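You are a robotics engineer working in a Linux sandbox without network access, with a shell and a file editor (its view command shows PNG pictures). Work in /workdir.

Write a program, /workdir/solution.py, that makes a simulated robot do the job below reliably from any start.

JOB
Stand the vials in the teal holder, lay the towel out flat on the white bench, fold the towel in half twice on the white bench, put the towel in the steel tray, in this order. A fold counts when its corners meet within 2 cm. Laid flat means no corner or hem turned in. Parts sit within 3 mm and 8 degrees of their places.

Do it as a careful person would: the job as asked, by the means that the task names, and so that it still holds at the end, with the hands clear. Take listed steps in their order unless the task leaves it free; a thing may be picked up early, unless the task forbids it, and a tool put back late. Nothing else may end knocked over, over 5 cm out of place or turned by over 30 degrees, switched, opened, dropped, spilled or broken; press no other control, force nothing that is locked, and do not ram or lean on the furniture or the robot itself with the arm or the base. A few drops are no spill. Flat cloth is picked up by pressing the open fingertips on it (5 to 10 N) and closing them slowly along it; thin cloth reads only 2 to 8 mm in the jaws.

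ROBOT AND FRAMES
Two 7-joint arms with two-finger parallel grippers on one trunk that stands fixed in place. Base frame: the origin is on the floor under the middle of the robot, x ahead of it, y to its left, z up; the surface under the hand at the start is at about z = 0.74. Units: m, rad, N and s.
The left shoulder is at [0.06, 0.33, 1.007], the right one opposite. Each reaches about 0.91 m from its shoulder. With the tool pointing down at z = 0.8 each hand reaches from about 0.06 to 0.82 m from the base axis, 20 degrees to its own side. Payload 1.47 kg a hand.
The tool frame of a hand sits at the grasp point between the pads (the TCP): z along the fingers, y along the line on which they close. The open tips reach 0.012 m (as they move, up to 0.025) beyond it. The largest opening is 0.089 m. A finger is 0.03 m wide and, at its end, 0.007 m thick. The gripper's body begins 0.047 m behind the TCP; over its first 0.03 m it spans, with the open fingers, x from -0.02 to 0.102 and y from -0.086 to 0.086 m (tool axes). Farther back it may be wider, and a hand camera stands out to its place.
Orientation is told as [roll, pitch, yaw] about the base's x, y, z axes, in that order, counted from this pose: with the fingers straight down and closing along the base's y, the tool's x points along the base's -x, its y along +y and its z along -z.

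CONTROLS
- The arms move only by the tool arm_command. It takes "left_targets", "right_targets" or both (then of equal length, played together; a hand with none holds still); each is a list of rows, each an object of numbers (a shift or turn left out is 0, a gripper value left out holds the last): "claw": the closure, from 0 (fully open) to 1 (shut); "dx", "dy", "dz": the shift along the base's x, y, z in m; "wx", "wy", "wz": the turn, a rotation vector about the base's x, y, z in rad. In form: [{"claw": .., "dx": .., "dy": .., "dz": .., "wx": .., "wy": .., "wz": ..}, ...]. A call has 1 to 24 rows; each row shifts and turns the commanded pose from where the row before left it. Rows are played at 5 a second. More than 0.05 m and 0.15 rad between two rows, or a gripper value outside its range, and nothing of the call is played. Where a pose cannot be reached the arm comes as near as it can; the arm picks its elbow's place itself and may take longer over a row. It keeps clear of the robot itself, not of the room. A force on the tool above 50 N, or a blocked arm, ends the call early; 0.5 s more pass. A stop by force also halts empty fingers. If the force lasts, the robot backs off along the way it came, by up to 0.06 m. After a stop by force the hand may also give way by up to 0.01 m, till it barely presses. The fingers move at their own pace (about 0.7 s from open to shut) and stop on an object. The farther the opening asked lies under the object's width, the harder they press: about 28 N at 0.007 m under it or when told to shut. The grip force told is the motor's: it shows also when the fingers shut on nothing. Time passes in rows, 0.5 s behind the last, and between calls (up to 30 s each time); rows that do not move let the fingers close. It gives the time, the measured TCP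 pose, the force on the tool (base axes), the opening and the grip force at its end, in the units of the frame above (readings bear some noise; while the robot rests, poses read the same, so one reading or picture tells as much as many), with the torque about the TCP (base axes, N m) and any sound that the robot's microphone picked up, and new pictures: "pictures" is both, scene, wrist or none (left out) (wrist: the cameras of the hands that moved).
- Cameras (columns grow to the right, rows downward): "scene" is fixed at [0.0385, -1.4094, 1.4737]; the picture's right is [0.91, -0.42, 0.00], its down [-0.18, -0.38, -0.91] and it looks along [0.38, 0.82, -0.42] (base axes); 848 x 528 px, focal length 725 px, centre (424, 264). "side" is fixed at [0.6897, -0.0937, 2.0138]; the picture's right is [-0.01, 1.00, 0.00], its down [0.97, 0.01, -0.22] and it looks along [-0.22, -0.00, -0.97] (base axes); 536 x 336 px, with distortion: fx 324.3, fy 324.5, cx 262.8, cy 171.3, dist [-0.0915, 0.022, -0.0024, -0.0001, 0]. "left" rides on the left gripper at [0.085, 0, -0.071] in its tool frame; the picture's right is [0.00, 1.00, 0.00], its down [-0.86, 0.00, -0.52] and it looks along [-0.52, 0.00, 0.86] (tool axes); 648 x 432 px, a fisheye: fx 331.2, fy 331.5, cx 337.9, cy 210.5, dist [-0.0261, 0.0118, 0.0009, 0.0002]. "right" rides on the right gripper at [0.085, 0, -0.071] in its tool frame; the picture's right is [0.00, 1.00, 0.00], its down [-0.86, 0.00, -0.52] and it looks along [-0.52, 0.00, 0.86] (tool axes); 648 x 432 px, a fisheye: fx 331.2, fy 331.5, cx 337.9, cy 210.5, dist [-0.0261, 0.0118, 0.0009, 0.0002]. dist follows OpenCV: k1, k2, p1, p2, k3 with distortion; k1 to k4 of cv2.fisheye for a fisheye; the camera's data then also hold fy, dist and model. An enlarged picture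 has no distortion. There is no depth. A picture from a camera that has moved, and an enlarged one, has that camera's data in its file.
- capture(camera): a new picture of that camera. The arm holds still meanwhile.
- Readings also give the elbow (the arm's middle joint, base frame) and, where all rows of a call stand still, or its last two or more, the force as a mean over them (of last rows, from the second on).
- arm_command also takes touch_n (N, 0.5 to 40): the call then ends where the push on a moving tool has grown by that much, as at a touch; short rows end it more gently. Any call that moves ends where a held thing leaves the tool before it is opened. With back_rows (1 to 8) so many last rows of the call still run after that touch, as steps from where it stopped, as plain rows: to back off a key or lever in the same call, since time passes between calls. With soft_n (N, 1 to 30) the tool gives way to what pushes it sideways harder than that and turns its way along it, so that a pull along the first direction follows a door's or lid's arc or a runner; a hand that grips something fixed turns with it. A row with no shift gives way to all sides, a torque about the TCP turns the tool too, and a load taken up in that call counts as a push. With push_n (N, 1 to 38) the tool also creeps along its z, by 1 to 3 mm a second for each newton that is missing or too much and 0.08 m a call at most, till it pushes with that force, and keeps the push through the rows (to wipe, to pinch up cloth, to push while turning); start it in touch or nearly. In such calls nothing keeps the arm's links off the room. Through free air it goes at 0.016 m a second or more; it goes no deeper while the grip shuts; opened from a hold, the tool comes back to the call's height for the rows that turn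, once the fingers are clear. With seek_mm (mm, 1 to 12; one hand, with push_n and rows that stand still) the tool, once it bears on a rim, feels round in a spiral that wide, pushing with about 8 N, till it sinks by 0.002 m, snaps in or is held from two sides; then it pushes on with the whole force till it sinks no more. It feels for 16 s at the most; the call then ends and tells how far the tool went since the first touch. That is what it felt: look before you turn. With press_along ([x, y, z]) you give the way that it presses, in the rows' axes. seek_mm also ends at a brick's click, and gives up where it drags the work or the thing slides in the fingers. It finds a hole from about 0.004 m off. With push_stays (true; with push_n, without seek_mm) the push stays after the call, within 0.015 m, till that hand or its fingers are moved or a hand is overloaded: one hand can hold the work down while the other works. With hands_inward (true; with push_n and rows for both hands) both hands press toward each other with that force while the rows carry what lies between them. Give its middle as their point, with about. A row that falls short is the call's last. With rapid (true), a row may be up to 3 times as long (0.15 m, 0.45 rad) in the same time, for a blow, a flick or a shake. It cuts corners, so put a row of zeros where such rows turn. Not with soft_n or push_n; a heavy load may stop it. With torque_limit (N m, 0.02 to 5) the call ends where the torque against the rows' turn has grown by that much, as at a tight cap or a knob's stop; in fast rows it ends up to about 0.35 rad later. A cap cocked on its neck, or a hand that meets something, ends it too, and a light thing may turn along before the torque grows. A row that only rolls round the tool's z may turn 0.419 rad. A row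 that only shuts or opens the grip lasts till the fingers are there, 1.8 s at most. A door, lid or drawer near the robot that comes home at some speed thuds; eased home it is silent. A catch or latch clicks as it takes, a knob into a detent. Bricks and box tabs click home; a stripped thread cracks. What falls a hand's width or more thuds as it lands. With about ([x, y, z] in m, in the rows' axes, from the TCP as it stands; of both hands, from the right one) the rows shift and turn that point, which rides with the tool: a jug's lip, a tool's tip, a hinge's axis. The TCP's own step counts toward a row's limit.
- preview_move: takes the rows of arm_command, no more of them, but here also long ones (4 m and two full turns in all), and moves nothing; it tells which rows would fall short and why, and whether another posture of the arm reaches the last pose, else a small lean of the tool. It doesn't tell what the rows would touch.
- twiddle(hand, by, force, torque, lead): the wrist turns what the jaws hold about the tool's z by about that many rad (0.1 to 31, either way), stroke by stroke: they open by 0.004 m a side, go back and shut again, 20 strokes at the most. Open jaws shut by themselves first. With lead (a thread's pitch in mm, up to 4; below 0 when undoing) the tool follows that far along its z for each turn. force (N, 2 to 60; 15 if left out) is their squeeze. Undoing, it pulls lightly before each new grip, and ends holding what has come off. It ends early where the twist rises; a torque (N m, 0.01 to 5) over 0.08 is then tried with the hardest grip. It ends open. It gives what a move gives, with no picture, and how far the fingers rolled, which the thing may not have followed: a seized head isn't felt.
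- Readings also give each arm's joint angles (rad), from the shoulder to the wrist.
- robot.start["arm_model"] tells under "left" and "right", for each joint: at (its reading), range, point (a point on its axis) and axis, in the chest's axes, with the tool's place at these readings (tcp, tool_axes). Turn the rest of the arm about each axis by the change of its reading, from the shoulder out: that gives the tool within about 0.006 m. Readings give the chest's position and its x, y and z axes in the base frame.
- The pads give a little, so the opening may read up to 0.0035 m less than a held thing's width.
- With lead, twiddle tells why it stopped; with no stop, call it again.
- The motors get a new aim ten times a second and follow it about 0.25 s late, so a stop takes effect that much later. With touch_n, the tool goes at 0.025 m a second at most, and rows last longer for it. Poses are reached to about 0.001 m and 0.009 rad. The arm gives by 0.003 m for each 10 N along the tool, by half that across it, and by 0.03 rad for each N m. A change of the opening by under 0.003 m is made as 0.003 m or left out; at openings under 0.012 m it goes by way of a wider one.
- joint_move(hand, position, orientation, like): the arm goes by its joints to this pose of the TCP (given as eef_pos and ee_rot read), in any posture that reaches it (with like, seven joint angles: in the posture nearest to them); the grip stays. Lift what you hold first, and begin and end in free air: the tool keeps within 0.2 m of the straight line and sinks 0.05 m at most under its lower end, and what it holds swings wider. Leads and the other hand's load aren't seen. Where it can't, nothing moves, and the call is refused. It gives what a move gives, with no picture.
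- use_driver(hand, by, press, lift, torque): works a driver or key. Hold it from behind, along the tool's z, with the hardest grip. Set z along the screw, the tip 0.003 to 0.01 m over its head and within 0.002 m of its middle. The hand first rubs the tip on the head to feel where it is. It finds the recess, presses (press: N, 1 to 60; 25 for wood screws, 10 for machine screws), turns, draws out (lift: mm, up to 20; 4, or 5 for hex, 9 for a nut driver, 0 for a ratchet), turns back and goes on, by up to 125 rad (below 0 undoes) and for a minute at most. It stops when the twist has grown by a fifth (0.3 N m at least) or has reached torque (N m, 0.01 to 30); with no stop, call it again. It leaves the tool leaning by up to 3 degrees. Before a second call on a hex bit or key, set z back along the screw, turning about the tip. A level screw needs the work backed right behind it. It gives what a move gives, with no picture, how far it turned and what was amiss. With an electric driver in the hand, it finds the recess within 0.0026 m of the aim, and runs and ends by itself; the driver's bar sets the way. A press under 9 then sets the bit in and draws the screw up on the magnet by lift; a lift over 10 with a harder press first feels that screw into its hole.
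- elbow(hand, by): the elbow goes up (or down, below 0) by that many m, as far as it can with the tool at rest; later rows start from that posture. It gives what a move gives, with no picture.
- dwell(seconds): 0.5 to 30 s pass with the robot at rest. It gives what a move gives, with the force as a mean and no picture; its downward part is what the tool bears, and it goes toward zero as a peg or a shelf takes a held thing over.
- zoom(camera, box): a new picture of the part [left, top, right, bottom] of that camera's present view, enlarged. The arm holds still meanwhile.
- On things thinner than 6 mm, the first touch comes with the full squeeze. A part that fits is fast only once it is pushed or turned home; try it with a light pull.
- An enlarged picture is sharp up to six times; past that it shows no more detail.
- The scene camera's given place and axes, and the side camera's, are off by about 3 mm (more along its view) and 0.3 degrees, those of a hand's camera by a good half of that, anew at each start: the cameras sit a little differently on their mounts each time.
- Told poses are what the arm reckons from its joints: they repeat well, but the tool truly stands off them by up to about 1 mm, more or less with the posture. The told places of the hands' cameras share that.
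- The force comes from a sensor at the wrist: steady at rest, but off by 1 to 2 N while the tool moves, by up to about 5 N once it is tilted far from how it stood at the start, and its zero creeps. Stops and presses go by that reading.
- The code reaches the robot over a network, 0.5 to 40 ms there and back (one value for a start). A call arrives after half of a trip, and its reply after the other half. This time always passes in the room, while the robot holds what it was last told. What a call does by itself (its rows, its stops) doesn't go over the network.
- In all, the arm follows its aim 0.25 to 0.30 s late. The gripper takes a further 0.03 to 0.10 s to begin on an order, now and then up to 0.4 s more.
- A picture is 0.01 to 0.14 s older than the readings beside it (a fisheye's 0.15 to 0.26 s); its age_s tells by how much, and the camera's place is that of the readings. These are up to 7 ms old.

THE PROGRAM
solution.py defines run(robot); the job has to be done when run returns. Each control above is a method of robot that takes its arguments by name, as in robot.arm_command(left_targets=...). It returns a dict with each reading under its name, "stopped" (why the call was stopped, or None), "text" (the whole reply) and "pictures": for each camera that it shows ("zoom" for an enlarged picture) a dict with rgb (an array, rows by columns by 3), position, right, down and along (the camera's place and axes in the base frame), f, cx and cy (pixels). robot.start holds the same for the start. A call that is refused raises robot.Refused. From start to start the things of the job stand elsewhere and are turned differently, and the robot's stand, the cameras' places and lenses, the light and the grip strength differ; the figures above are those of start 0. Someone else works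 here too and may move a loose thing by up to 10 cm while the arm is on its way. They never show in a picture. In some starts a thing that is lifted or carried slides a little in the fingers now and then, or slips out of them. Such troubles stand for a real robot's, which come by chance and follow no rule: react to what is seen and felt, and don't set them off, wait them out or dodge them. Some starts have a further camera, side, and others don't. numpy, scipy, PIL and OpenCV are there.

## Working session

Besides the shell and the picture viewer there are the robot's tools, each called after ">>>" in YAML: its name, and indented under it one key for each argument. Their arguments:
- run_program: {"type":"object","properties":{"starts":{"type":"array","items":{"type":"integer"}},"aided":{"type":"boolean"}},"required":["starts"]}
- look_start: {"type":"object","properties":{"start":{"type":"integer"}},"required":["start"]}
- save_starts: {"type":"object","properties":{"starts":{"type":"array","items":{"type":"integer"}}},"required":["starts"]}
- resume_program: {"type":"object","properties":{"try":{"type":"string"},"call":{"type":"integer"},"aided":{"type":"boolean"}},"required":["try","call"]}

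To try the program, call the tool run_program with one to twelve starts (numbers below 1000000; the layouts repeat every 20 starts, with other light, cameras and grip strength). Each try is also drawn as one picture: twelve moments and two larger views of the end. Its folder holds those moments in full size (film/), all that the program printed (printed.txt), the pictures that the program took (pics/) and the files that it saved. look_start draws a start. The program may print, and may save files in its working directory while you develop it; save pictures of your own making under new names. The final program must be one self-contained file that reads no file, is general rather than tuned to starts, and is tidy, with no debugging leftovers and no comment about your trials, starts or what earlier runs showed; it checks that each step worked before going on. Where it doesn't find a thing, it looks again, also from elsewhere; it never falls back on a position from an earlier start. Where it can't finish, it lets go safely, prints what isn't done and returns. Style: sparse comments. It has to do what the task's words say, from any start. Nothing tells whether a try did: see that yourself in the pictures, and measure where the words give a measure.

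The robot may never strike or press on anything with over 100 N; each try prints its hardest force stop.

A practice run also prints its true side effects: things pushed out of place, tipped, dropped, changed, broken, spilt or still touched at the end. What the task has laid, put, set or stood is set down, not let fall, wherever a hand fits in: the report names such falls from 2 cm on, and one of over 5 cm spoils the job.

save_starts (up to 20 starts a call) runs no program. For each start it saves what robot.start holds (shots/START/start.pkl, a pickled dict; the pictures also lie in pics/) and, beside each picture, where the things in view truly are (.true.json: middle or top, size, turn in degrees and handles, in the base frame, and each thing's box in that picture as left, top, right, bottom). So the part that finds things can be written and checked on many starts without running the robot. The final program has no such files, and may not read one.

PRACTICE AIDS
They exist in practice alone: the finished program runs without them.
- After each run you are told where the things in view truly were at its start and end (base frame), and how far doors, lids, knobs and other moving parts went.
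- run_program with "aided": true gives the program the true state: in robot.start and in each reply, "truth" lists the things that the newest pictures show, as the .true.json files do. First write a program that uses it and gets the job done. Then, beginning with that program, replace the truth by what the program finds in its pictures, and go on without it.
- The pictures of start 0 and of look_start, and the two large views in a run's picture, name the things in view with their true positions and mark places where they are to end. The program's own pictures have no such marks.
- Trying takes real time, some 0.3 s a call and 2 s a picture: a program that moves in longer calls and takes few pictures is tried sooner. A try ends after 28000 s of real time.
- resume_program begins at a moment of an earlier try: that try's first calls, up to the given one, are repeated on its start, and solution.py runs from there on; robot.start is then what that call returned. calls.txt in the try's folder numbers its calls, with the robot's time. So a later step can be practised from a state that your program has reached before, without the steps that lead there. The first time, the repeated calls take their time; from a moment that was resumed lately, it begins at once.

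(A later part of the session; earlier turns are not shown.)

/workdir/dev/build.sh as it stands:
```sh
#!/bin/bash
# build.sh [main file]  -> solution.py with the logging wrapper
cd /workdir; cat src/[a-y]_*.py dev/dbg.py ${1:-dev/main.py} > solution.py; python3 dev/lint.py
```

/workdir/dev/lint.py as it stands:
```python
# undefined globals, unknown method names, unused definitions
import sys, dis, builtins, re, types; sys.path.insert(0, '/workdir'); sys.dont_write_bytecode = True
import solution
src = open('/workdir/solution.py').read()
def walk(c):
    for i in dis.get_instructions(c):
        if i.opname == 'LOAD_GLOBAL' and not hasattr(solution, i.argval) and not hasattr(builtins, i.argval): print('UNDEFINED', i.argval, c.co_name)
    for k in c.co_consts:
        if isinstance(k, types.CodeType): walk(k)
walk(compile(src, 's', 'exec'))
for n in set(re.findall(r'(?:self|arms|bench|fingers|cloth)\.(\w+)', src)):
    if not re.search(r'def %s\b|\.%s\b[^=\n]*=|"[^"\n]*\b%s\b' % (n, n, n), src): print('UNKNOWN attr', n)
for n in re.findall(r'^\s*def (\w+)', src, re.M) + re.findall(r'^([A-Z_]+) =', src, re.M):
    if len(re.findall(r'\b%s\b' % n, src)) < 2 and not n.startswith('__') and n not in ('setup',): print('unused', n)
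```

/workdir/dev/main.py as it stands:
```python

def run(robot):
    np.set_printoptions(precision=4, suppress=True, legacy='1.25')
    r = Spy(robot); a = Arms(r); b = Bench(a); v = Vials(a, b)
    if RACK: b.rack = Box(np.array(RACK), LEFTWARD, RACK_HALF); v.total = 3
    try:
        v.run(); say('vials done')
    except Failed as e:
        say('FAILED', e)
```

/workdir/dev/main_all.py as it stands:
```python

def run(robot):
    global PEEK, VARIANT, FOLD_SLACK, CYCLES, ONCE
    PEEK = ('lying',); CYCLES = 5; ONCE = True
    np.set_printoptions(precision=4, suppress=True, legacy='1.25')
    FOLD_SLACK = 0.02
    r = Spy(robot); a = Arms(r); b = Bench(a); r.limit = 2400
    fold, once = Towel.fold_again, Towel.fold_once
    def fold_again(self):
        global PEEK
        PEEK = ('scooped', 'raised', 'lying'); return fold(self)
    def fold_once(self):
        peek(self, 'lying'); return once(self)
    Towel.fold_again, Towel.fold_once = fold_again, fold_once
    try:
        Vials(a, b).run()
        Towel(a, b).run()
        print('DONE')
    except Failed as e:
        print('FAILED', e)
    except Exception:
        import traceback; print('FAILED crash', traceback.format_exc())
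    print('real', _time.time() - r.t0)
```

View /workdir/view/s.png

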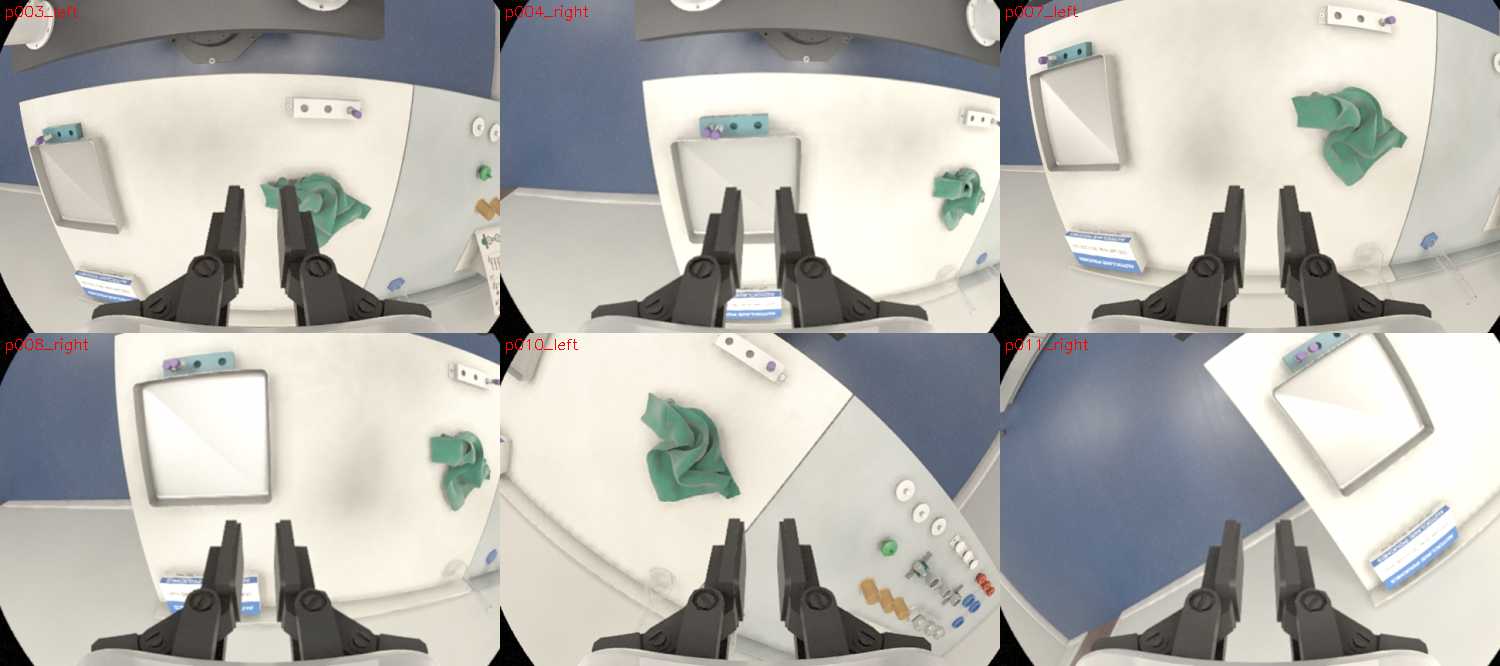

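```bash
cd /workdir && dev/build.sh dev/main_all.py && timeout 500 python3 dev/mock.py 2>&1 | tail -20
```

```text
0 None done 112
11 None done 112
4 None done 112
19 10 done 136
1 60 done 193
```

>>> run_program:
  starts: [500,501,502,504,506,508,511,515,519,524,531,539]
  aided: true

```text
start 500: the program ran to its end; ended at 318 s after 168 calls; force stops 0; side effects: none; picture: runs/080_start500/film.png
truly, at the start (base frame, m): spore vial middle [0.261, 0.24, 0.774], turned -90.0 degrees; spore vial middle [0.261, 0.195, 0.774], turned -90.0 degrees; spore vial middle [0.261, 0.15, 0.774], turned -90.0 degrees; towel middle [0.473, 0.19, 0.761], its own corners [[0.473, 0.168, 0.741], [0.423, 0.067, 0.75], [0.546, 0.221, 0.741], [0.496, 0.336, 0.741]], 24% lying open; white bench top [0.543, -0.105, 0.74], turned -90.0 degrees; tray top [0.427, -0.415, 0.744], turned -90.0 degrees; steel tray middle [0.409, -0.415, 0.76], turned -90.0 degrees
truly, at the end (base frame, m): spore vial middle [0.283, -0.37, 0.774], turned -89.0 degrees; spore vial middle [0.283, -0.415, 0.774], turned -88.0 degrees; spore vial middle [0.283, -0.46, 0.774], turned -89.0 degrees; towel middle [0.425, -0.415, 0.747], its own corners [[0.511, -0.328, 0.754], [0.505, -0.328, 0.756], [0.504, -0.328, 0.745], [0.512, -0.329, 0.745]], 26% lying open; white bench top [0.543, -0.105, 0.74], turned -90.0 degrees; tray top [0.426, -0.415, 0.744], turned -90.0 degrees; steel tray middle [0.408, -0.415, 0.76], turned -90.0 degrees

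start 501: the program ran to its end; ended at 360 s after 194 calls; force stops 0; side effects: none; picture: runs/080_start501/film.png
truly, at the start (base frame, m): spore vial middle [0.261, 0.34, 0.774], turned -90.0 degrees; spore vial middle [0.261, 0.295, 0.774], turned -90.0 degrees; spore vial middle [0.261, 0.25, 0.774], turned -90.0 degrees; towel middle [0.473, 0.29, 0.761], its own corners [[0.473, 0.268, 0.741], [0.423, 0.167, 0.75], [0.546, 0.321, 0.741], [0.496, 0.436, 0.741]], 24% lying open; white bench top [0.543, -0.005, 0.74], turned -90.0 degrees; tray top [0.427, -0.315, 0.744], turned -90.0 degrees; steel tray middle [0.409, -0.315, 0.76], turned -90.0 degrees
truly, at the end (base frame, m): spore vial middle [0.284, -0.271, 0.774], turned -78.0 degrees; spore vial middle [0.284, -0.315, 0.774], turned -67.0 degrees; spore vial middle [0.284, -0.361, 0.774], turned -78.0 degrees; towel middle [0.426, -0.308, 0.747], its own corners [[0.511, -0.217, 0.747], [0.503, -0.216, 0.752], [0.502, -0.218, 0.745], [0.508, -0.219, 0.746]], 26% lying open; white bench top [0.543, -0.005, 0.74], turned -90.0 degrees; tray top [0.427, -0.315, 0.744], turned -90.0 degrees; steel tray middle [0.409, -0.315, 0.76], turned -90.0 degrees

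start 502: the program ran to its end; ended at 341 s after 189 calls; force stops 0; side effects: none; picture: runs/080_start502/film.png
truly, at the start (base frame, m): spore vial middle [0.261, 0.34, 0.774], turned -90.0 degrees; spore vial middle [0.261, 0.295, 0.774], turned -90.0 degrees; spore vial middle [0.261, 0.25, 0.774], turned -90.0 degrees; towel middle [0.473, 0.29, 0.761], its own corners [[0.473, 0.268, 0.741], [0.423, 0.167, 0.75], [0.546, 0.321, 0.741], [0.496, 0.436, 0.741]], 24% lying open; white bench top [0.543, -0.005, 0.74], turned -90.0 degrees; tray top [0.427, -0.315, 0.744], turned -90.0 degrees; steel tray middle [0.409, -0.315, 0.76], turned -90.0 degrees; funnel lid middle [0.274, 0.725, 0.752], turned -90.0 degrees; measuring flask middle [0.809, 0.395, 0.845], turned -80.0 degrees
truly, at the end (base frame, m): spore vial middle [0.283, -0.27, 0.774], turned -90.0 degrees; spore vial middle [0.283, -0.316, 0.774], turned -91.0 degrees; spore vial middle [0.283, -0.361, 0.774], turned -91.0 degrees; towel middle [0.433, -0.312, 0.747], its own corners [[0.517, -0.227, 0.75], [0.513, -0.221, 0.752], [0.511, -0.224, 0.748], [0.518, -0.226, 0.748]], 26% lying open; white bench top [0.543, -0.005, 0.74], turned -90.0 degrees; tray top [0.426, -0.315, 0.744], turned -90.0 degrees; steel tray middle [0.408, -0.315, 0.76], turned -90.0 degrees

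start 504: the program ran to its end; ended at 313 s after 172 calls; force stops 0; side effects: none; picture: runs/080_start504/film.png
truly, at the start (base frame, m): spore vial middle [0.361, 0.24, 0.774], turned -90.0 degrees; spore vial middle [0.361, 0.195, 0.774], turned -90.0 degrees; spore vial middle [0.361, 0.15, 0.774], turned -90.0 degrees; towel middle [0.573, 0.19, 0.761], its own corners [[0.573, 0.168, 0.741], [0.523, 0.067, 0.75], [0.646, 0.221, 0.741], [0.596, 0.336, 0.741]], 24% lying open; white bench top [0.643, -0.105, 0.74], turned -90.0 degrees; tray top [0.527, -0.415, 0.744], turned -90.0 degrees; steel tray middle [0.509, -0.415, 0.76], turned -90.0 degrees
truly, at the end (base frame, m): spore vial middle [0.384, -0.369, 0.774], turned -88.0 degrees; spore vial middle [0.384, -0.413, 0.774], turned -89.0 degrees; spore vial middle [0.383, -0.458, 0.774], turned -88.0 degrees; towel middle [0.532, -0.412, 0.747], its own corners [[0.62, -0.328, 0.75], [0.611, -0.326, 0.755], [0.61, -0.323, 0.745], [0.615, -0.324, 0.746]], 26% lying open; white bench top [0.643, -0.105, 0.74], turned -90.0 degrees; tray top [0.527, -0.414, 0.744], turned -90.0 degrees; steel tray middle [0.509, -0.414, 0.76], turned -90.0 degrees

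start 506: the program ran to its end; ended at 327 s after 171 calls; force stops 0; side effects: none; picture: runs/080_start506/film.png
truly, at the start (base frame, m): spore vial middle [0.311, 0.24, 0.774], turned -90.0 degrees; spore vial middle [0.311, 0.195, 0.774], turned -90.0 degrees; spore vial middle [0.311, 0.15, 0.774], turned -90.0 degrees; towel middle [0.523, 0.19, 0.761], its own corners [[0.523, 0.168, 0.741], [0.473, 0.067, 0.75], [0.596, 0.221, 0.741], [0.546, 0.336, 0.741]], 24% lying open; white bench top [0.593, -0.105, 0.74], turned -90.0 degrees; tray top [0.477, -0.415, 0.744], turned -90.0 degrees; steel tray middle [0.459, -0.415, 0.76], turned -90.0 degrees; measuring flask middle [0.859, 0.295, 0.845], turned -80.0 degrees
truly, at the end (base frame, m): spore vial middle [0.333, -0.37, 0.774], turned -90.0 degrees; spore vial middle [0.334, -0.415, 0.774], turned -90.0 degrees; spore vial middle [0.334, -0.46, 0.774], turned -91.0 degrees; towel middle [0.485, -0.408, 0.747], its own corners [[0.571, -0.318, 0.748], [0.561, -0.316, 0.753], [0.561, -0.321, 0.745], [0.567, -0.322, 0.745]], 27% lying open; white bench top [0.593, -0.105, 0.74], turned -90.0 degrees; tray top [0.477, -0.415, 0.744], turned -90.0 degrees; steel tray middle [0.459, -0.415, 0.76], turned -90.0 degrees

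start 508: the program ran to its end; ended at 342 s after 191 calls; force stops 1, the hardest at 50 N; side effects: none; picture: runs/080_start508/film.png
truly, at the start (base frame, m): spore vial middle [0.261, 0.24, 0.774], turned -90.0 degrees; spore vial middle [0.261, 0.195, 0.774], turned -90.0 degrees; spore vial middle [0.261, 0.15, 0.774], turned -90.0 degrees; towel middle [0.473, 0.19, 0.761], its own corners [[0.473, 0.168, 0.741], [0.423, 0.067, 0.75], [0.546, 0.221, 0.741], [0.496, 0.336, 0.741]], 24% lying open; white bench top [0.543, -0.105, 0.74], turned -90.0 degrees; tray top [0.427, -0.415, 0.744], turned -90.0 degrees; steel tray middle [0.409, -0.415, 0.76], turned -90.0 degrees; measuring flask middle [0.809, 0.295, 0.845], turned -80.0 degrees
truly, at the end (base frame, m): spore vial middle [0.283, -0.37, 0.774], turned -90.0 degrees; spore vial middle [0.283, -0.415, 0.774], turned -100.0 degrees; spore vial middle [0.283, -0.46, 0.774], turned -90.0 degrees; towel middle [0.431, -0.412, 0.747], its own corners [[0.517, -0.322, 0.752], [0.511, -0.322, 0.754], [0.51, -0.327, 0.745], [0.515, -0.327, 0.745]], 26% lying open; white bench top [0.543, -0.105, 0.74], turned -90.0 degrees; tray top [0.426, -0.415, 0.744], turned -90.0 degrees; steel tray middle [0.408, -0.415, 0.76], turned -90.0 degrees

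start 511: the program ran to its end; ended at 334 s after 172 calls; force stops 0; side effects: none; picture: runs/080_start511/film.png
truly, at the start (base frame, m): spore vial middle [0.411, 0.29, 0.774], turned -90.0 degrees; spore vial middle [0.411, 0.245, 0.774], turned -90.0 degrees; spore vial middle [0.411, 0.2, 0.774], turned -90.0 degrees; towel middle [0.623, 0.24, 0.761], its own corners [[0.623, 0.218, 0.741], [0.573, 0.117, 0.75], [0.696, 0.271, 0.741], [0.646, 0.386, 0.741]], 24% lying open; white bench top [0.693, -0.055, 0.74], turned -90.0 degrees; tray top [0.577, -0.365, 0.744], turned -90.0 degrees; steel tray middle [0.559, -0.365, 0.76], turned -90.0 degrees
truly, at the end (base frame, m): spore vial middle [0.433, -0.321, 0.774], turned -90.0 degrees; spore vial middle [0.434, -0.366, 0.774], turned -90.0 degrees; spore vial middle [0.434, -0.411, 0.774], turned -90.0 degrees; towel middle [0.574, -0.355, 0.747], its own corners [[0.657, -0.264, 0.752], [0.649, -0.261, 0.755], [0.65, -0.267, 0.745], [0.655, -0.268, 0.749]], 27% lying open; white bench top [0.693, -0.055, 0.74], turned -90.0 degrees; tray top [0.577, -0.365, 0.744], turned -90.0 degrees; steel tray middle [0.559, -0.365, 0.76], turned -90.0 degrees

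start 515: the program ran to its end; ended at 386 s after 207 calls; force stops 0; side effects: none; picture: runs/080_start515/film.png
truly, at the start (base frame, m): spore vial middle [0.411, 0.29, 0.774], turned -90.0 degrees; spore vial middle [0.411, 0.245, 0.774], turned -90.0 degrees; spore vial middle [0.411, 0.2, 0.774], turned -90.0 degrees; towel middle [0.623, 0.24, 0.761], its own corners [[0.623, 0.218, 0.741], [0.573, 0.117, 0.75], [0.696, 0.271, 0.741], [0.646, 0.386, 0.741]], 24% lying open; white bench top [0.693, -0.055, 0.74], turned -90.0 degrees; tray top [0.577, -0.365, 0.744], turned -90.0 degrees; steel tray middle [0.559, -0.365, 0.76], turned -90.0 degrees
truly, at the end (base frame, m): spore vial middle [0.43, -0.322, 0.774], turned -91.0 degrees; spore vial middle [0.43, -0.367, 0.774], turned -91.0 degrees; spore vial middle [0.43, -0.412, 0.774], turned -90.0 degrees; towel middle [0.576, -0.358, 0.747], its own corners [[0.656, -0.266, 0.75], [0.65, -0.265, 0.754], [0.646, -0.263, 0.745], [0.652, -0.265, 0.745]], 26% lying open; white bench top [0.693, -0.055, 0.74], turned -90.0 degrees; tray top [0.573, -0.366, 0.744], turned -90.0 degrees; steel tray middle [0.555, -0.366, 0.76], turned -90.0 degrees

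start 519: the program ran to its end; ended at 323 s after 177 calls; force stops 0; side effects: none; picture: runs/080_start519/film.png
truly, at the start (base frame, m): spore vial middle [0.311, 0.39, 0.774], turned -90.0 degrees; spore vial middle [0.311, 0.345, 0.774], turned -90.0 degrees; spore vial middle [0.311, 0.3, 0.774], turned -90.0 degrees; towel middle [0.523, 0.34, 0.761], its own corners [[0.523, 0.318, 0.741], [0.473, 0.217, 0.75], [0.596, 0.371, 0.741], [0.546, 0.486, 0.741]], 24% lying open; white bench top [0.593, 0.045, 0.74], turned -90.0 degrees; tray top [0.477, -0.265, 0.744], turned -90.0 degrees; steel tray middle [0.459, -0.265, 0.76], turned -90.0 degrees
truly, at the end (base frame, m): spore vial middle [0.334, -0.22, 0.774], turned -91.0 degrees; spore vial middle [0.334, -0.265, 0.774], turned -90.0 degrees; spore vial middle [0.334, -0.31, 0.774], turned -91.0 degrees; towel middle [0.477, -0.255, 0.747], its own corners [[0.56, -0.165, 0.748], [0.553, -0.162, 0.753], [0.552, -0.165, 0.745], [0.557, -0.163, 0.746]], 26% lying open; white bench top [0.593, 0.045, 0.74], turned -90.0 degrees; tray top [0.477, -0.265, 0.744], turned -90.0 degrees; steel tray middle [0.459, -0.265, 0.76], turned -90.0 degrees

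start 524: the program ran to its end; ended at 392 s after 209 calls; force stops 0; side effects: none; picture: runs/080_start524/film.png
truly, at the start (base frame, m): spore vial middle [0.361, 0.24, 0.774], turned -90.0 degrees; spore vial middle [0.361, 0.195, 0.774], turned -90.0 degrees; spore vial middle [0.361, 0.15, 0.774], turned -90.0 degrees; towel middle [0.573, 0.19, 0.761], its own corners [[0.573, 0.168, 0.741], [0.523, 0.067, 0.75], [0.646, 0.221, 0.741], [0.596, 0.336, 0.741]], 24% lying open; white bench top [0.643, -0.105, 0.74], turned -90.0 degrees; tray top [0.527, -0.415, 0.744], turned -90.0 degrees; steel tray middle [0.509, -0.415, 0.76], turned -90.0 degrees
truly, at the end (base frame, m): spore vial middle [0.384, -0.369, 0.774], turned -101.0 degrees; spore vial middle [0.385, -0.415, 0.774], turned -101.0 degrees; spore vial middle [0.383, -0.46, 0.774], turned -90.0 degrees; towel middle [0.525, -0.406, 0.747], its own corners [[0.603, -0.312, 0.749], [0.594, -0.309, 0.755], [0.592, -0.312, 0.745], [0.6, -0.312, 0.745]], 26% lying open; white bench top [0.643, -0.105, 0.74], turned -90.0 degrees; tray top [0.527, -0.415, 0.744], turned -90.0 degrees; steel tray middle [0.509, -0.415, 0.76], turned -90.0 degrees

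start 531: the program ran to its end; ended at 303 s after 155 calls; force stops 0; side effects: none; picture: runs/080_start531/film.png
truly, at the start (base frame, m): spore vial middle [0.411, 0.29, 0.774], turned -90.0 degrees; spore vial middle [0.411, 0.245, 0.774], turned -90.0 degrees; spore vial middle [0.411, 0.2, 0.774], turned -90.0 degrees; towel middle [0.623, 0.24, 0.761], its own corners [[0.623, 0.218, 0.741], [0.573, 0.117, 0.75], [0.696, 0.271, 0.741], [0.646, 0.386, 0.741]], 24% lying open; white bench top [0.693, -0.055, 0.74], turned -90.0 degrees; tray top [0.577, -0.365, 0.744], turned -90.0 degrees; funnel lid middle [0.424, 0.675, 0.752], turned -90.0 degrees; funnel lid middle [0.434, 0.76, 0.752], turned -90.0 degrees; funnel lid middle [0.424, 0.845, 0.752], turned -90.0 degrees; guard filter middle [0.549, 0.745, 0.765], turned -90.0 degrees
truly, at the end (base frame, m): spore vial middle [0.43, -0.322, 0.774], turned -78.0 degrees; spore vial middle [0.43, -0.368, 0.774], turned -89.0 degrees; spore vial middle [0.431, -0.413, 0.774], turned -63.0 degrees; towel middle [0.611, -0.066, 0.754], its own corners [[0.565, -0.167, 0.741], [0.664, -0.146, 0.741], [0.552, 0.055, 0.741], [0.567, 0.013, 0.741]], 24% lying open; white bench top [0.693, -0.055, 0.74], turned -90.0 degrees; tray top [0.574, -0.366, 0.744], turned -89.0 degrees; steel tray middle [0.556, -0.366, 0.76], turned -89.0 degrees

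start 539: the program ran to its end; ended at 325 s after 175 calls; force stops 0; side effects: none; picture: runs/080_start539/film.png
truly, at the start (base frame, m): spore vial middle [0.311, 0.39, 0.774], turned -90.0 degrees; spore vial middle [0.311, 0.345, 0.774], turned -90.0 degrees; spore vial middle [0.311, 0.3, 0.774], turned -90.0 degrees; towel middle [0.523, 0.34, 0.761], its own corners [[0.523, 0.318, 0.741], [0.473, 0.217, 0.75], [0.596, 0.371, 0.741], [0.546, 0.486, 0.741]], 24% lying open; white bench top [0.593, 0.045, 0.74], turned -90.0 degrees; tray top [0.477, -0.265, 0.744], turned -90.0 degrees; steel tray middle [0.459, -0.265, 0.76], turned -90.0 degrees
truly, at the end (base frame, m): spore vial middle [0.333, -0.221, 0.774], turned -90.0 degrees; spore vial middle [0.333, -0.266, 0.774], turned -90.0 degrees; spore vial middle [0.333, -0.31, 0.774], turned -113.0 degrees; towel middle [0.478, -0.255, 0.747], its own corners [[0.559, -0.162, 0.748], [0.551, -0.161, 0.754], [0.555, -0.167, 0.745], [0.561, -0.168, 0.748]], 27% lying open; white bench top [0.593, 0.045, 0.74], turned -90.0 degrees; tray top [0.477, -0.265, 0.744], turned -90.0 degrees; steel tray middle [0.459, -0.265, 0.76], turned -90.0 degrees
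```

```bash
cd /workdir; cp -r src old/src080; python3 dev/flips.py runs/080*; for d in runs/080*; do echo $d $(cat $d/printed.txt | head -3 | tr '\n' ' ') $(grep -h 'NOTE' $d/log.txt | tr -d '\n#' | sed 's/NOTE//g'); done; grep -n '!!' runs/080_start508/log.txt | cut -c1-400
```

```text
080:500 s132-216 r30 m9 D279 [[25,-25,98,48],[50,-50,104,218],[0,9,0,0]] | d h | D5,6 | z22,20 w2.7,2.7 s180-188 r5 m10 D14 [[3,-3,-5,-7],[2,-2,6,8],[2,0,9,10]] | w4.3 z12,13 w5.9,4.3 s178-186 r3 m6 D13 [[4,-4,3,-3],[0,0,0,0],[0,0,9,11]] DONE
080:501 s126-224 r29 m11 D279 [[25,-25,98,48],[50,-50,104,218],[0,9,0,0]] | d h h | D3,5 | z27,23 w2.8,2.3 s177-184 r3 m5 D11 [[1,-1,5,-4],[0,0,4,8],[1,0,3,7]] | w3.9 z4,8 w5.3,4.4 s179-185 r2 m6 D9 [[3,-3,6,-2],[0,0,2,2],[1,0,2,7]] DONE
080:502 s129-220 r29 m11 D279 [[25,-25,98,48],[50,-50,104,218],[0,9,0,0]] | d h h | D4,10 | z22,22 w2.8,2.4 s176-183 r3 m5 D10 [[1,-1,-5,-6],[0,0,2,6],[2,0,4,5]] | w4.4 z6,7 w6.0,4.0 s175-183 r3 m6 D8 [[4,-4,2,-2],[-1,1,-2,4],[0,0,2,4]] DONE
080:504 s131-216 r28 m9 D279 [[25,-25,98,48],[50,-50,104,218],[0,9,0,0]] | d h | D3,10 | z30,20 w2.8,2.5 s180-182 r2 m5 D10 [[2,-2,2,-4],[1,-1,2,3],[1,0,3,9]] | w5.3 z4,10 w5.3,4.7 s177-182 r2 m4 D12 [[2,-2,8,-2],[0,0,-4,-2],[1,0,5,10]] DONE
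080:506 s130-206 r29 m9 D279 [[25,-25,98,48],[50,-50,104,218],[0,9,0,0]] | d h | D2,5 | z20,25 w2.9,2.9 s175-182 r4 m8 D12 [[0,0,-3,5],[2,-2,6,6],[2,0,8,4]] | w4.7 z10,5 w5.0,4.7 s176-186 r2 m7 D12 [[3,-3,-3,7],[0,0,6,4],[0,0,8,3]] DONE
080:508 s130-221 r30 m10 D279 [[25,-25,98,48],[50,-50,104,218],[0,9,0,0]] | d h | D4,5 | z24,20 w2.9,2.9 s179-188 r2 m9 D12 [[2,-2,4,0],[0,0,8,8],[1,0,6,9]] | !163 stopped in row 3 (right hand w4.3 z7,10 w4.9,4.3 s174-186 r2 m5 D11 [[2,-2,4,-2],[0,0,5,5],[0,0,7,9]] DONE
080:511 s125-226 r29 m18 D279 [[25,-25,98,48],[50,-50,104,218],[0,9,0,0]] | d h | D2,12 | z20,24 w2.7,2.7 s176-185 r2 m6 D17 [[-1,1,-10,1],[0,0,10,7],[0,4,10,8]] | w4.3 z11,9 w6.5,4.1 s177-187 r2 m6 D12 [[-2,2,-4,4],[0,0,6,4],[0,4,10,7]] DONE
080:515 s125-225 r31 m17 D279 [[25,-25,98,48],[50,-50,104,218],[0,9,0,0]] | d h h h | D3,4 | z21,26 w2.3,2.3 s176-181 r4 m4 D14 [[1,-1,-7,4],[-2,2,6,1],[0,1,8,6]] | w4.0 z9,7 w5.3,4.0 s176-183 r2 m4 D12 [[-3,3,1,7],[1,-1,-1,-2],[0,0,9,5]] DONE
080:519 s123-232 r30 m19 D279 [[25,-25,98,48],[50,-50,104,218],[0,9,0,0]] | d h | D4,8 | z28,21 w2.9,2.5 s177-183 r2 m6 D11 [[2,-2,4,-4],[2,-2,-2,4],[1,0,2,7]] | w4.0 z3,8 w5.1,4.0 s177-183 r2 m5 D9 [[2,-2,6,-2],[1,-1,-1,2],[1,0,3,8]] DONE
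080:524 s134-215 r27 m11 D279 [[25,-25,98,48],[50,-50,104,218],[0,9,0,0]] | d d h h | D5,5 | z24,20 w2.9,2.4 s178-185 r2 m5 D11 [[2,-2,6,-4],[0,0,0,2],[2,0,3,9]] | w4.0 z4,10 w4.8,4.0 s176-183 r3 m5 D12 [[4,-4,7,-2],[0,0,0,3],[0,0,4,10]] DONE
080:531 s125-219 r30 m18 D279 [[25,-25,98,48],[50,-50,104,218],[0,9,0,0]] | d h | D11,36 | z16,1 w1.6,1.6 z18,1 w1.6,1.6 z19,1 w2.0,1.6 s101-249 r23 m25 D230 [[8,-8,6,104],[-21,21,-201,-180],[0,0,0,0]] FAILED the tow
080:539 s123-230 r29 m18 D279 [[25,-25,98,48],[50,-50,104,218],[0,9,0,0]] | d h | D6,9 | z28,21 w2.6,2.3 s179-192 r3 m7 D15 [[2,-2,-3,-6],[0,0,8,8],[3,0,6,11]] | w4.0 z6,12 w5.9,4.0 s181-189 r2 m7 D14 [[3,-3,1,-7],[0,0,6,6],[3,0,3,9]] DONE
runs/080_start500 diag hem
runs/080_start501 diag hem hem
runs/080_start502 diag hem hem
runs/080_start504 diag hem
runs/080_start506 diag hem
runs/080_start508 diag hem
runs/080_start511 diag hem
runs/080_start515 diag hem hem hem
runs/080_start519 diag hem
runs/080_start524 diag diag hem hem
runs/080_start531 diag hem
runs/080_start539 diag hem
27:22 arm_command 2s t=37.0 R n20 [0.2702,-0.1232,0.8593] r[-0.0,0.01,-1.57] F[0.0,0.5,0.1] w0.0000 g21 j7 -0.71  !! stopped in row 10 (right hand): the held thing left the tool; the commanded pose is now the measured one
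131:99 arm_command 5s t=171.1 L n5 [0.4486,0.161,1.1246] r[-0.01,0.0,-1.59] F[-0.2,-1.9,0.3] w0.0020 g27 j7 1.83 R n5 [0.4477,-0.1602,1.126] r[-0.01,-0.0,-1.59] F[-0.3,1.4,0.0] w0.0029 g7 j7 -1.10 {'touch_n': 2.5} !! stopped in row 4 (left hand): the force on the tool changed by as much as was asked; the commanded pose now lies on the row's line,as far along as the tool got
224:163 arm_command 10s t=289.1 R n4 [0.504,-0.0668,0.7692] r[-0.08,0.0,1.68] F[0.1,-0.2,0.6] w0.0043 g27 j7 2.01  !! stopped in row 3 (right hand): the force on the tool passed its limit at 50 N (the readings are from after the stop); the commanded pose is now the measured one
```

```bash
cd /workdir && sed -n '/== fold_once/,$p' runs/080_start531/log.txt | cut -c1-330
```

```text
  # == fold_once
92 zoom 2s {'camera': 'scene','box': [263,164,570,420]} [[0.375,-0.209,0.741],[0.713,-0.21,0.741],[0.714,0.143,0.741],[0.373,0.143,0.741]] open 0.96 top 0.756
  #   peek lying 92 [0.016, 0.0157]
  #   TRUE n92 open 0.96 top 0.756 [[0.375, -0.209, 0.741], [0.713, -0.21, 0.741], [0.714, 0.143, 0.741], [0.373, 0.143, 0.741]] d [338, 341, 352, 353, 489, 490]
  # strip place [0.55 0.01] [0.9999 0.0122]
93 arm_command 2s t=171.9 R n9 [0.5464,-0.183,1.1395] r[0.0,-0.0,-1.54] F[-0.3,-0.2,0.0] w0.0157 g0 j7 -1.34 
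94 arm_command 2s t=174.2 L n9 [0.5317,0.1345,0.8501] r[0.0,0.0,-1.55] F[-0.2,-0.4,0.0] w0.0400 g0 j7 1.93 R n9 [0.5418,-0.191,0.848] r[0.0,-0.0,-1.54] F[0.0,-0.4,-0.2] w0.0396 g0 j7 -1.41 
95 capture 1s {'camera': 'left'} [[0.375,-0.209,0.741],[0.713,-0.21,0.741],[0.714,0.143,0.741],[0.373,0.143,0.741]] open 0.96 top 0.756
  # middle [-0.007500000000000003, -0.0030000000000000027] 0.0
  # take left [0.5326 0.1476] [0.5326 0.1476] 4.74 [ 0. -0.]
96 capture 1s {'camera': 'right'} [[0.375,-0.209,0.741],[0.713,-0.21,0.741],[0.714,0.143,0.741],[0.373,0.143,0.741]] open 0.96 top 0.756
  # middle [-0.010500000000000002, -0.0020000000000000018] 0.0029999999999999957
  # take right [ 0.5422 -0.2053] [ 0.5423 -0.2083] -1.54 [-0.  0.]
97 arm_command 3s t=175.9 L n5 [0.534,0.1339,0.7653] r[-0.0,0.0,-1.54] F[-1.0,0.2,4.5] w0.0400 g0 j7 1.89 R n5 [0.5433,-0.1952,0.7657] r[0.0,0.0,-1.54] F[-1.1,-0.7,4.4] w0.0400 g1 j7 -1.50 
98 arm_command 3s t=176.7 L n1 [0.5343,0.134,0.7651] r[0.0,0.0,-1.54] F[-1.6,0.1,7.1] w0.0403 g1 j7 1.89 R n1 [0.5434,-0.1952,0.7656] r[0.0,0.0,-1.54] F[-1.7,-0.6,7.2] w0.0400 g1 j7 -1.51 
99 arm_command 4s t=177.8 L n1 [0.5348,0.1331,0.7665] r[0.0,0.0,-1.54] F[-1.1,-0.4,9.3] w0.0212 g2 j7 1.89 R n1 [0.5442,-0.1952,0.7669] r[0.01,0.0,-1.55] F[-1.1,-0.2,8.2] w0.0209 g1 j7 -1.51 
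100 arm_command 4s t=178.8 L n1 [0.5349,0.1334,0.7664] r[0.0,0.0,-1.54] F[-0.5,-0.2,7.9] w0.0095 g1 j7 1.89 R n1 [0.5443,-0.1954,0.7668] r[0.01,0.0,-1.55] F[-0.8,-0.3,8.5] w0.0112 g1 j7 -1.51 
101 arm_command 15s t=184.3 L n1 [0.5353,0.1336,0.766] r[0.01,-0.0,-1.54] F[1.0,-0.2,7.2] w0.0029 g9 j7 1.89 R n1 [0.5451,-0.1959,0.7688] r[0.01,-0.0,-1.55] F[-1.9,-1.7,12.3] w0.0032 g28 j7 -1.50 
102 arm_command 5s t=185.8 L n4 [0.5332,0.1342,0.7967] r[-0.0,0.0,-1.54] F[-0.2,-0.4,-0.3] w0.0029 g9 j7 1.91 R n4 [0.5425,-0.1956,0.7961] r[0.01,0.0,-1.55] F[0.1,0.2,-0.3] w0.0020 g28 j7 -1.47 
  # widths [0.0029, 0.002]
103 arm_command 21s t=191.3 L n24 [0.7043,0.0388,0.9548] r[0.07,0.1,-2.95] F[-0.2,-0.5,-0.3] w0.0029 g9 j7 0.61 R n24 [0.3854,-0.0248,0.954] r[-0.01,0.0,-2.96] F[0.2,-0.1,-0.4] w0.0020 g28 j7 0.56 
104 arm_command 5s t=192.6 L n2 [0.7087,0.0146,0.9551] r[0.08,0.16,-3.12] F[-0.2,-0.4,-0.6] w0.0029 g8 j7 0.48 R n2 [0.3821,0.0081,0.9543] r[-0.01,0.0,-3.13] F[0.1,-0.3,-0.4] w0.0020 g28 j7 0.80 
105 arm_command 2s t=193.3 L n1 [0.7097,0.0154,0.955] r[0.08,0.16,-3.12] F[-0.3,-0.4,-0.4] w0.0029 g9 j7 0.48 R n1 [0.382,0.0079,0.9543] r[-0.01,0.0,-3.13] F[0.1,-0.3,-0.3] w0.0020 g28 j7 0.80 {'touch_n': 2.5}
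  # apart 0.3307835205223159 [-0.3 -0.4 -0.4] [ 0.1 -0.3 -0.3] 0.0029 0.002
106 arm_command 22s t=198.8 L n24 [0.7069,-0.0212,0.8297] r[-0.14,0.26,3.14] F[-0.1,-0.4,-0.3] w0.0029 g9 j7 0.67 R n24 [0.3819,-0.0294,0.8299] r[-0.28,0.0,-3.13] F[0.6,-0.2,0.3] w0.0020 g28 j7 0.28 
107 arm_command 8s t=200.6 L n6 [0.7039,-0.0661,0.7696] r[-0.19,0.41,3.12] F[-0.6,-0.2,3.0] w0.0029 g9 j7 0.86 R n6 [0.3824,-0.0761,0.7686] r[-0.43,0.01,-3.13] F[1.3,0.4,3.4] w0.0020 g28 j7 -0.47 
108 arm_command 4s t=201.5 R n1 [0.3823,-0.0762,0.7676] r[-0.43,0.0,-3.13] F[-0.2,0.2,3.1] w0.0140 g0 j7 -0.48 
109 arm_command 7s t=203.4 L n6 [0.7031,-0.0651,0.8768] r[-0.18,0.43,3.12] F[0.1,-0.5,-0.4] w0.0176 g0 j7 0.80 
110 arm_command 11s t=207.8 L n15 [0.5463,0.1109,1.135] r[-0.01,0.0,-1.57] F[-0.2,-0.2,0.0] w0.0148 g0 j7 1.93 
111 capture 2s {'camera': 'left'} [[0.371,0.099,0.741],[0.363,0.064,0.741],[0.717,0.095,0.741],[0.728,0.097,0.741]] open 0.51 top 0.756
  # strip [array([0.3604, 0.1022]), array([0.7249, 0.1021]), array([ 0.7236, -0.0764])]
  #   TRUE n111 open 0.51 top 0.756 [[0.371, 0.099, 0.741], [0.363, 0.064, 0.741], [0.717, 0.095, 0.741], [0.728, 0.097, 0.741]] d [11, 36, 346, 355, 357, 366]
  # == fold_again
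112 arm_command 16s t=213.4 R n1 [0.3825,-0.0761,0.7672] r[-0.43,0.0,-3.13] F[0.4,-0.2,1.9] w0.0032 g4 j7 -0.48 
113 arm_command 6s t=214.8 L n4 [0.4481,0.135,1.0003] r[-0.0,0.0,-1.57] F[-0.4,0.2,0.0] w0.0148 g0 j7 2.07 
114 arm_command 6s t=217.1 L n9 [0.449,0.1348,0.9996] r[-0.01,0.0,1.56] F[-0.1,-0.3,-0.4] w0.0148 g0 j7 -1.04 
115 arm_command 6s t=218.8 L n6 [0.3478,0.0858,0.8986] r[-0.8,-0.0,1.57] F[0.4,-1.3,-1.1] w0.0796 g0 j7 0.42 
116 arm_command 9s t=220.8 R n7 [0.3983,-0.0865,0.8045] r[-1.06,0.01,-2.89] F[1.3,-1.2,2.7] w0.0016 g29 j7 -1.13 
117 arm_command 9s t=223.7 L n8 [0.3686,-0.0436,0.7865] r[-0.8,-0.0,1.57] F[0.0,-1.2,-0.8] w0.0796 g0 j7 0.88 
118 arm_command 10s t=227.1 L n14 [0.4096,-0.0104,0.7863] r[-0.8,-0.0,1.57] F[0.1,-1.4,-0.9] w0.0796 g0 j7 0.89 
119 arm_command 12s t=229.4 L n9 [0.4041,0.0312,0.7859] r[-0.8,-0.0,1.57] F[0.1,-1.4,-0.7] w0.0796 g0 j7 0.95 R n9 [0.384,-0.0819,0.7848] r[-0.71,0.01,-3.13] F[1.0,-0.4,1.7] w0.0016 g28 j7 -0.90 
120 arm_command 9s t=232.1 L n11 [0.3986,0.0841,0.7862] r[-0.8,-0.0,1.57] F[-0.1,-1.1,-0.6] w0.0796 g0 j7 1.04 {'touch_n': 8.0}
121 zoom 2s {'camera': 'left','box': [138,135,538,385]} [[0.375,0.098,0.756],[0.363,0.058,0.741],[0.716,0.095,0.741],[0.726,0.098,0.741]] open 0.5 top 0.776
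  #   peek scooped 121 [0.0796, 0.0016]
  #   TRUE n121 open 0.50 top 0.776 [[0.375, 0.098, 0.756], [0.363, 0.058, 0.741], [0.716, 0.095, 0.741], [0.726, 0.098, 0.741]] d [10, 44, 341, 351, 355, 365]
122 arm_command 7s t=234.6 L n9 [0.3642,0.084,0.7635] r[-0.8,-0.0,1.57] F[0.4,-1.3,-0.6] w0.0016 g28 j7 1.15 
  # widths [0.0016, 0.0016]
123 arm_command 6s t=236.7 L n8 [0.3041,0.0846,0.7792] r[-0.8,-0.0,1.57] F[0.2,-1.6,-0.8] w0.0196 g0 j7 1.11 
124 arm_command 6s t=238.5 R n6 [0.3982,-0.0866,0.8041] r[-1.06,0.01,-2.89] F[1.1,-1.2,2.3] w0.0016 g28 j7 -1.13 
125 arm_command 6s t=240.6 L n8 [0.3701,-0.045,0.79] r[-0.81,0.0,1.57] F[0.1,-1.3,-0.8] w0.0796 g0 j7 0.87 
126 arm_command 9s t=244.0 L n14 [0.4099,-0.0104,0.7858] r[-0.8,-0.0,1.57] F[0.2,-1.5,-0.6] w0.0796 g0 j7 0.87 
127 arm_command 8s t=246.3 L n9 [0.4051,0.0324,0.7859] r[-0.79,-0.0,1.57] F[0.2,-1.4,-0.6] w0.0796 g0 j7 0.94 R n9 [0.3833,-0.0823,0.7847] r[-0.71,0.01,-3.13] F[1.3,-0.4,1.6] w0.0016 g29 j7 -0.90 
128 arm_command 9s t=249.1 L n11 [0.3996,0.0853,0.7866] r[-0.8,-0.0,1.57] F[0.0,-1.4,-0.7] w0.0796 g0 j7 1.02 {'touch_n': 8.0}
129 zoom 2s {'camera': 'left','box': [138,135,538,385]} [[0.373,0.097,0.758],[0.362,0.056,0.741],[0.715,0.095,0.741],[0.725,0.098,0.741]] open 0.5 top 0.775
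  #   peek scooped 129 [0.0796, 0.0016]
  #   TRUE n129 open 0.50 top 0.775 [[0.373, 0.097, 0.758], [0.362, 0.056, 0.741], [0.715, 0.095, 0.741], [0.725, 0.098, 0.741]] d [10, 46, 342, 352, 355, 365]
130 arm_command 9s t=251.5 L n9 [0.3646,0.0852,0.7634] r[-0.79,-0.0,1.57] F[0.1,-1.3,-0.7] w0.0016 g27 j7 1.14 
  # widths [0.0016, 0.0016]
131 arm_command 6s t=253.7 L n8 [0.3045,0.085,0.7793] r[-0.79,-0.0,1.57] F[0.2,-1.1,-0.7] w0.0196 g0 j7 1.10 
132 arm_command 7s t=255.6 R n6 [0.3979,-0.0872,0.8042] r[-1.06,0.01,-2.89] F[1.3,-1.4,2.7] w0.0016 g27 j7 -1.13 
133 arm_command 6s t=257.8 L n8 [0.3708,-0.044,0.79] r[-0.79,-0.0,1.57] F[0.0,-1.4,-0.5] w0.0792 g0 j7 0.85 
134 arm_command 9s t=261.1 L n14 [0.4104,-0.0103,0.7864] r[-0.8,0.0,1.57] F[0.1,-1.2,-0.6] w0.0792 g0 j7 0.89 
135 arm_command 8s t=263.5 L n9 [0.4049,0.0317,0.7865] r[-0.8,0.0,1.57] F[0.0,-1.1,-0.7] w0.0792 g0 j7 0.95 R n9 [0.3833,-0.0821,0.7846] r[-0.71,0.01,-3.13] F[1.2,-0.3,1.7] w0.0016 g27 j7 -0.90 
136 arm_command 8s t=266.2 L n11 [0.3988,0.0848,0.7863] r[-0.8,0.0,1.57] F[0.1,-1.2,-0.6] w0.0792 g0 j7 1.04 {'touch_n': 8.0}
137 zoom 2s {'camera': 'left','box': [138,135,538,385]} [[0.372,0.096,0.759],[0.36,0.055,0.741],[0.712,0.096,0.741],[0.723,0.098,0.741]] open 0.51 top 0.774
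  #   peek scooped 137 [0.0792, 0.0016]
  #   TRUE n137 open 0.51 top 0.774 [[0.372, 0.096, 0.759], [0.36, 0.055, 0.741], [0.712, 0.096, 0.741], [0.723, 0.098, 0.741]] d [11, 46, 340, 351, 354, 366]
138 arm_command 8s t=268.7 L n9 [0.3649,0.0845,0.7641] r[-0.8,0.0,1.57] F[0.4,-1.3,0.1] w0.0020 g28 j7 1.15 
  # widths [0.002, 0.0016]
139 arm_command 7s t=270.8 L n8 [0.3048,0.0852,0.7802] r[-0.81,0.0,1.57] F[0.1,-1.1,-0.6] w0.0200 g0 j7 1.12 
140 arm_command 2s t=271.8 L n1 [0.3049,0.0852,0.7802] r[-0.81,0.0,1.57] F[0.1,-1.3,-0.5] w0.0400 g0 j7 1.12 
141 arm_command 3s t=272.8 L n2 [0.3042,0.085,0.8593] r[-0.81,0.0,1.57] F[0.2,-1.2,-0.4] w0.0400 g0 j7 0.65 
142 arm_command 10s t=276.3 L n15 [0.3787,0.6207,1.1389] r[-0.01,0.15,1.04] F[0.1,-0.3,0.1] w0.0160 g0 j7 -2.18 
143 joint_move 9s t=279.4 L n0 [0.3796,0.6198,1.1396] r[0.0,0.15,1.04] F[0.0,-0.5,0.1] w0.0160 g0 j7 -2.86 R n0 [0.3833,-0.0823,0.7841] r[-0.71,0.01,-3.13] F[1.0,-0.5,1.5] w0.0016 g28 j7 -0.90 {'hand': 'left','position': [0.38,0.62,1.1400000000000001],'orientation': [0.0,0.15000000000000036,1.0362574289814281],'like': [-0.736257
144 arm_command 13s t=282.3 R n11 [0.4281,-0.0589,1.1601] r[-0.01,0.0,-3.13] F[0.2,-0.1,-0.3] w0.0016 g28 j7 0.62 
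145 arm_command 5s t=284.0 R n5 [0.5006,-0.0052,1.2792] r[-0.19,0.26,3.12] F[0.4,0.3,-0.3] w0.0016 g28 j7 0.66 
146 arm_command 5s t=285.9 R n5 [0.3972,0.1021,1.2401] r[-0.16,0.12,-3.14] F[0.4,0.0,-0.3] w0.0016 g28 j7 0.95 
147 arm_command 15s t=289.8 R n16 [0.6559,-0.1497,0.8208] r[-0.01,0.0,-3.13] F[0.0,-0.2,-0.2] w0.0016 g27 j7 0.29 
148 arm_command 4s t=290.9 R n2 [0.6912,-0.1848,0.7728] r[-0.01,0.0,-3.13] F[-0.1,0.2,1.8] w0.0016 g28 j7 0.22 
149 arm_command 7s t=293.2 R n6 [0.6902,-0.1851,0.8829] r[-0.01,0.0,-3.13] F[0.1,-0.1,0.0] w0.0448 g0 j7 0.22 
150 arm_command 4s t=296.9 L n12 [0.598,0.1747,1.1406] r[0.0,0.0,0.02] F[0.0,-0.6,0.0] w0.0160 g0 j7 -2.71 R n12 [0.5871,-0.1546,1.1357] r[-0.01,0.01,1.58] F[0.1,-0.1,-0.2] w0.0160 g0 j7 1.85 
151 arm_command 4s t=300.8 L n13 [0.5986,0.1736,1.1403] r[-0.0,-0.0,-1.58] F[0.1,-0.1,0.2] w0.0160 g0 j7 1.84 
152 arm_command 2s t=301.8 L n2 [0.5986,0.1737,1.1403] r[-0.0,-0.0,-1.58] F[0.2,-0.1,0.1] w0.0160 g0 j7 1.84 R n2 [0.5871,-0.1546,1.1357] r[-0.01,0.01,1.58] F[0.0,-0.1,-0.1] w0.0160 g0 j7 1.85 
153 capture 2s {'camera': 'left'} [[0.565,-0.167,0.741],[0.664,-0.146,0.741],[0.552,0.055,0.741],[0.567,0.013,0.741]] open 0.24 top 0.78
154 capture 1s {'camera': 'right'} [[0.565,-0.167,0.741],[0.664,-0.146,0.741],[0.552,0.055,0.741],[0.567,0.013,0.741]] open 0.24 top 0.78
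  # cloth share 0.228 whole 1 ragged 0.023 sides [0.171 0.162 0.249 0.101] missing [0.002 0.008 0.011 0.025] quad [[0.509, -0.003], [0.583, -0.157], [0.743, -0.131], [0.586, 0.063]]
  #   TRUE n154 open 0.24 top 0.780 [[0.565, -0.167, 0.741], [0.664, -0.146, 0.741], [0.552, 0.055, 0.741], [0.567, 0.013, 0.741]] d [45, 101, 180, 186, 222, 230]
155 zoom 2s {'camera': 'scene','box': [282,185,513,378]} [[0.565,-0.167,0.741],[0.664,-0.146,0.741],[0.552,0.055,0.741],[0.567,0.013,0.741]] open 0.24 top 0.78
  #   peek lying 155 [0.016, 0.016]
  #   TRUE n155 open 0.24 top 0.780 [[0.565, -0.167, 0.741], [0.664, -0.146, 0.741], [0.552, 0.055, 0.741], [0.567, 0.013, 0.741]] d [45, 101, 180, 186, 222, 230]
  # FAILED the towel did not come to lie as it should
  # real 792.6451699733734
```

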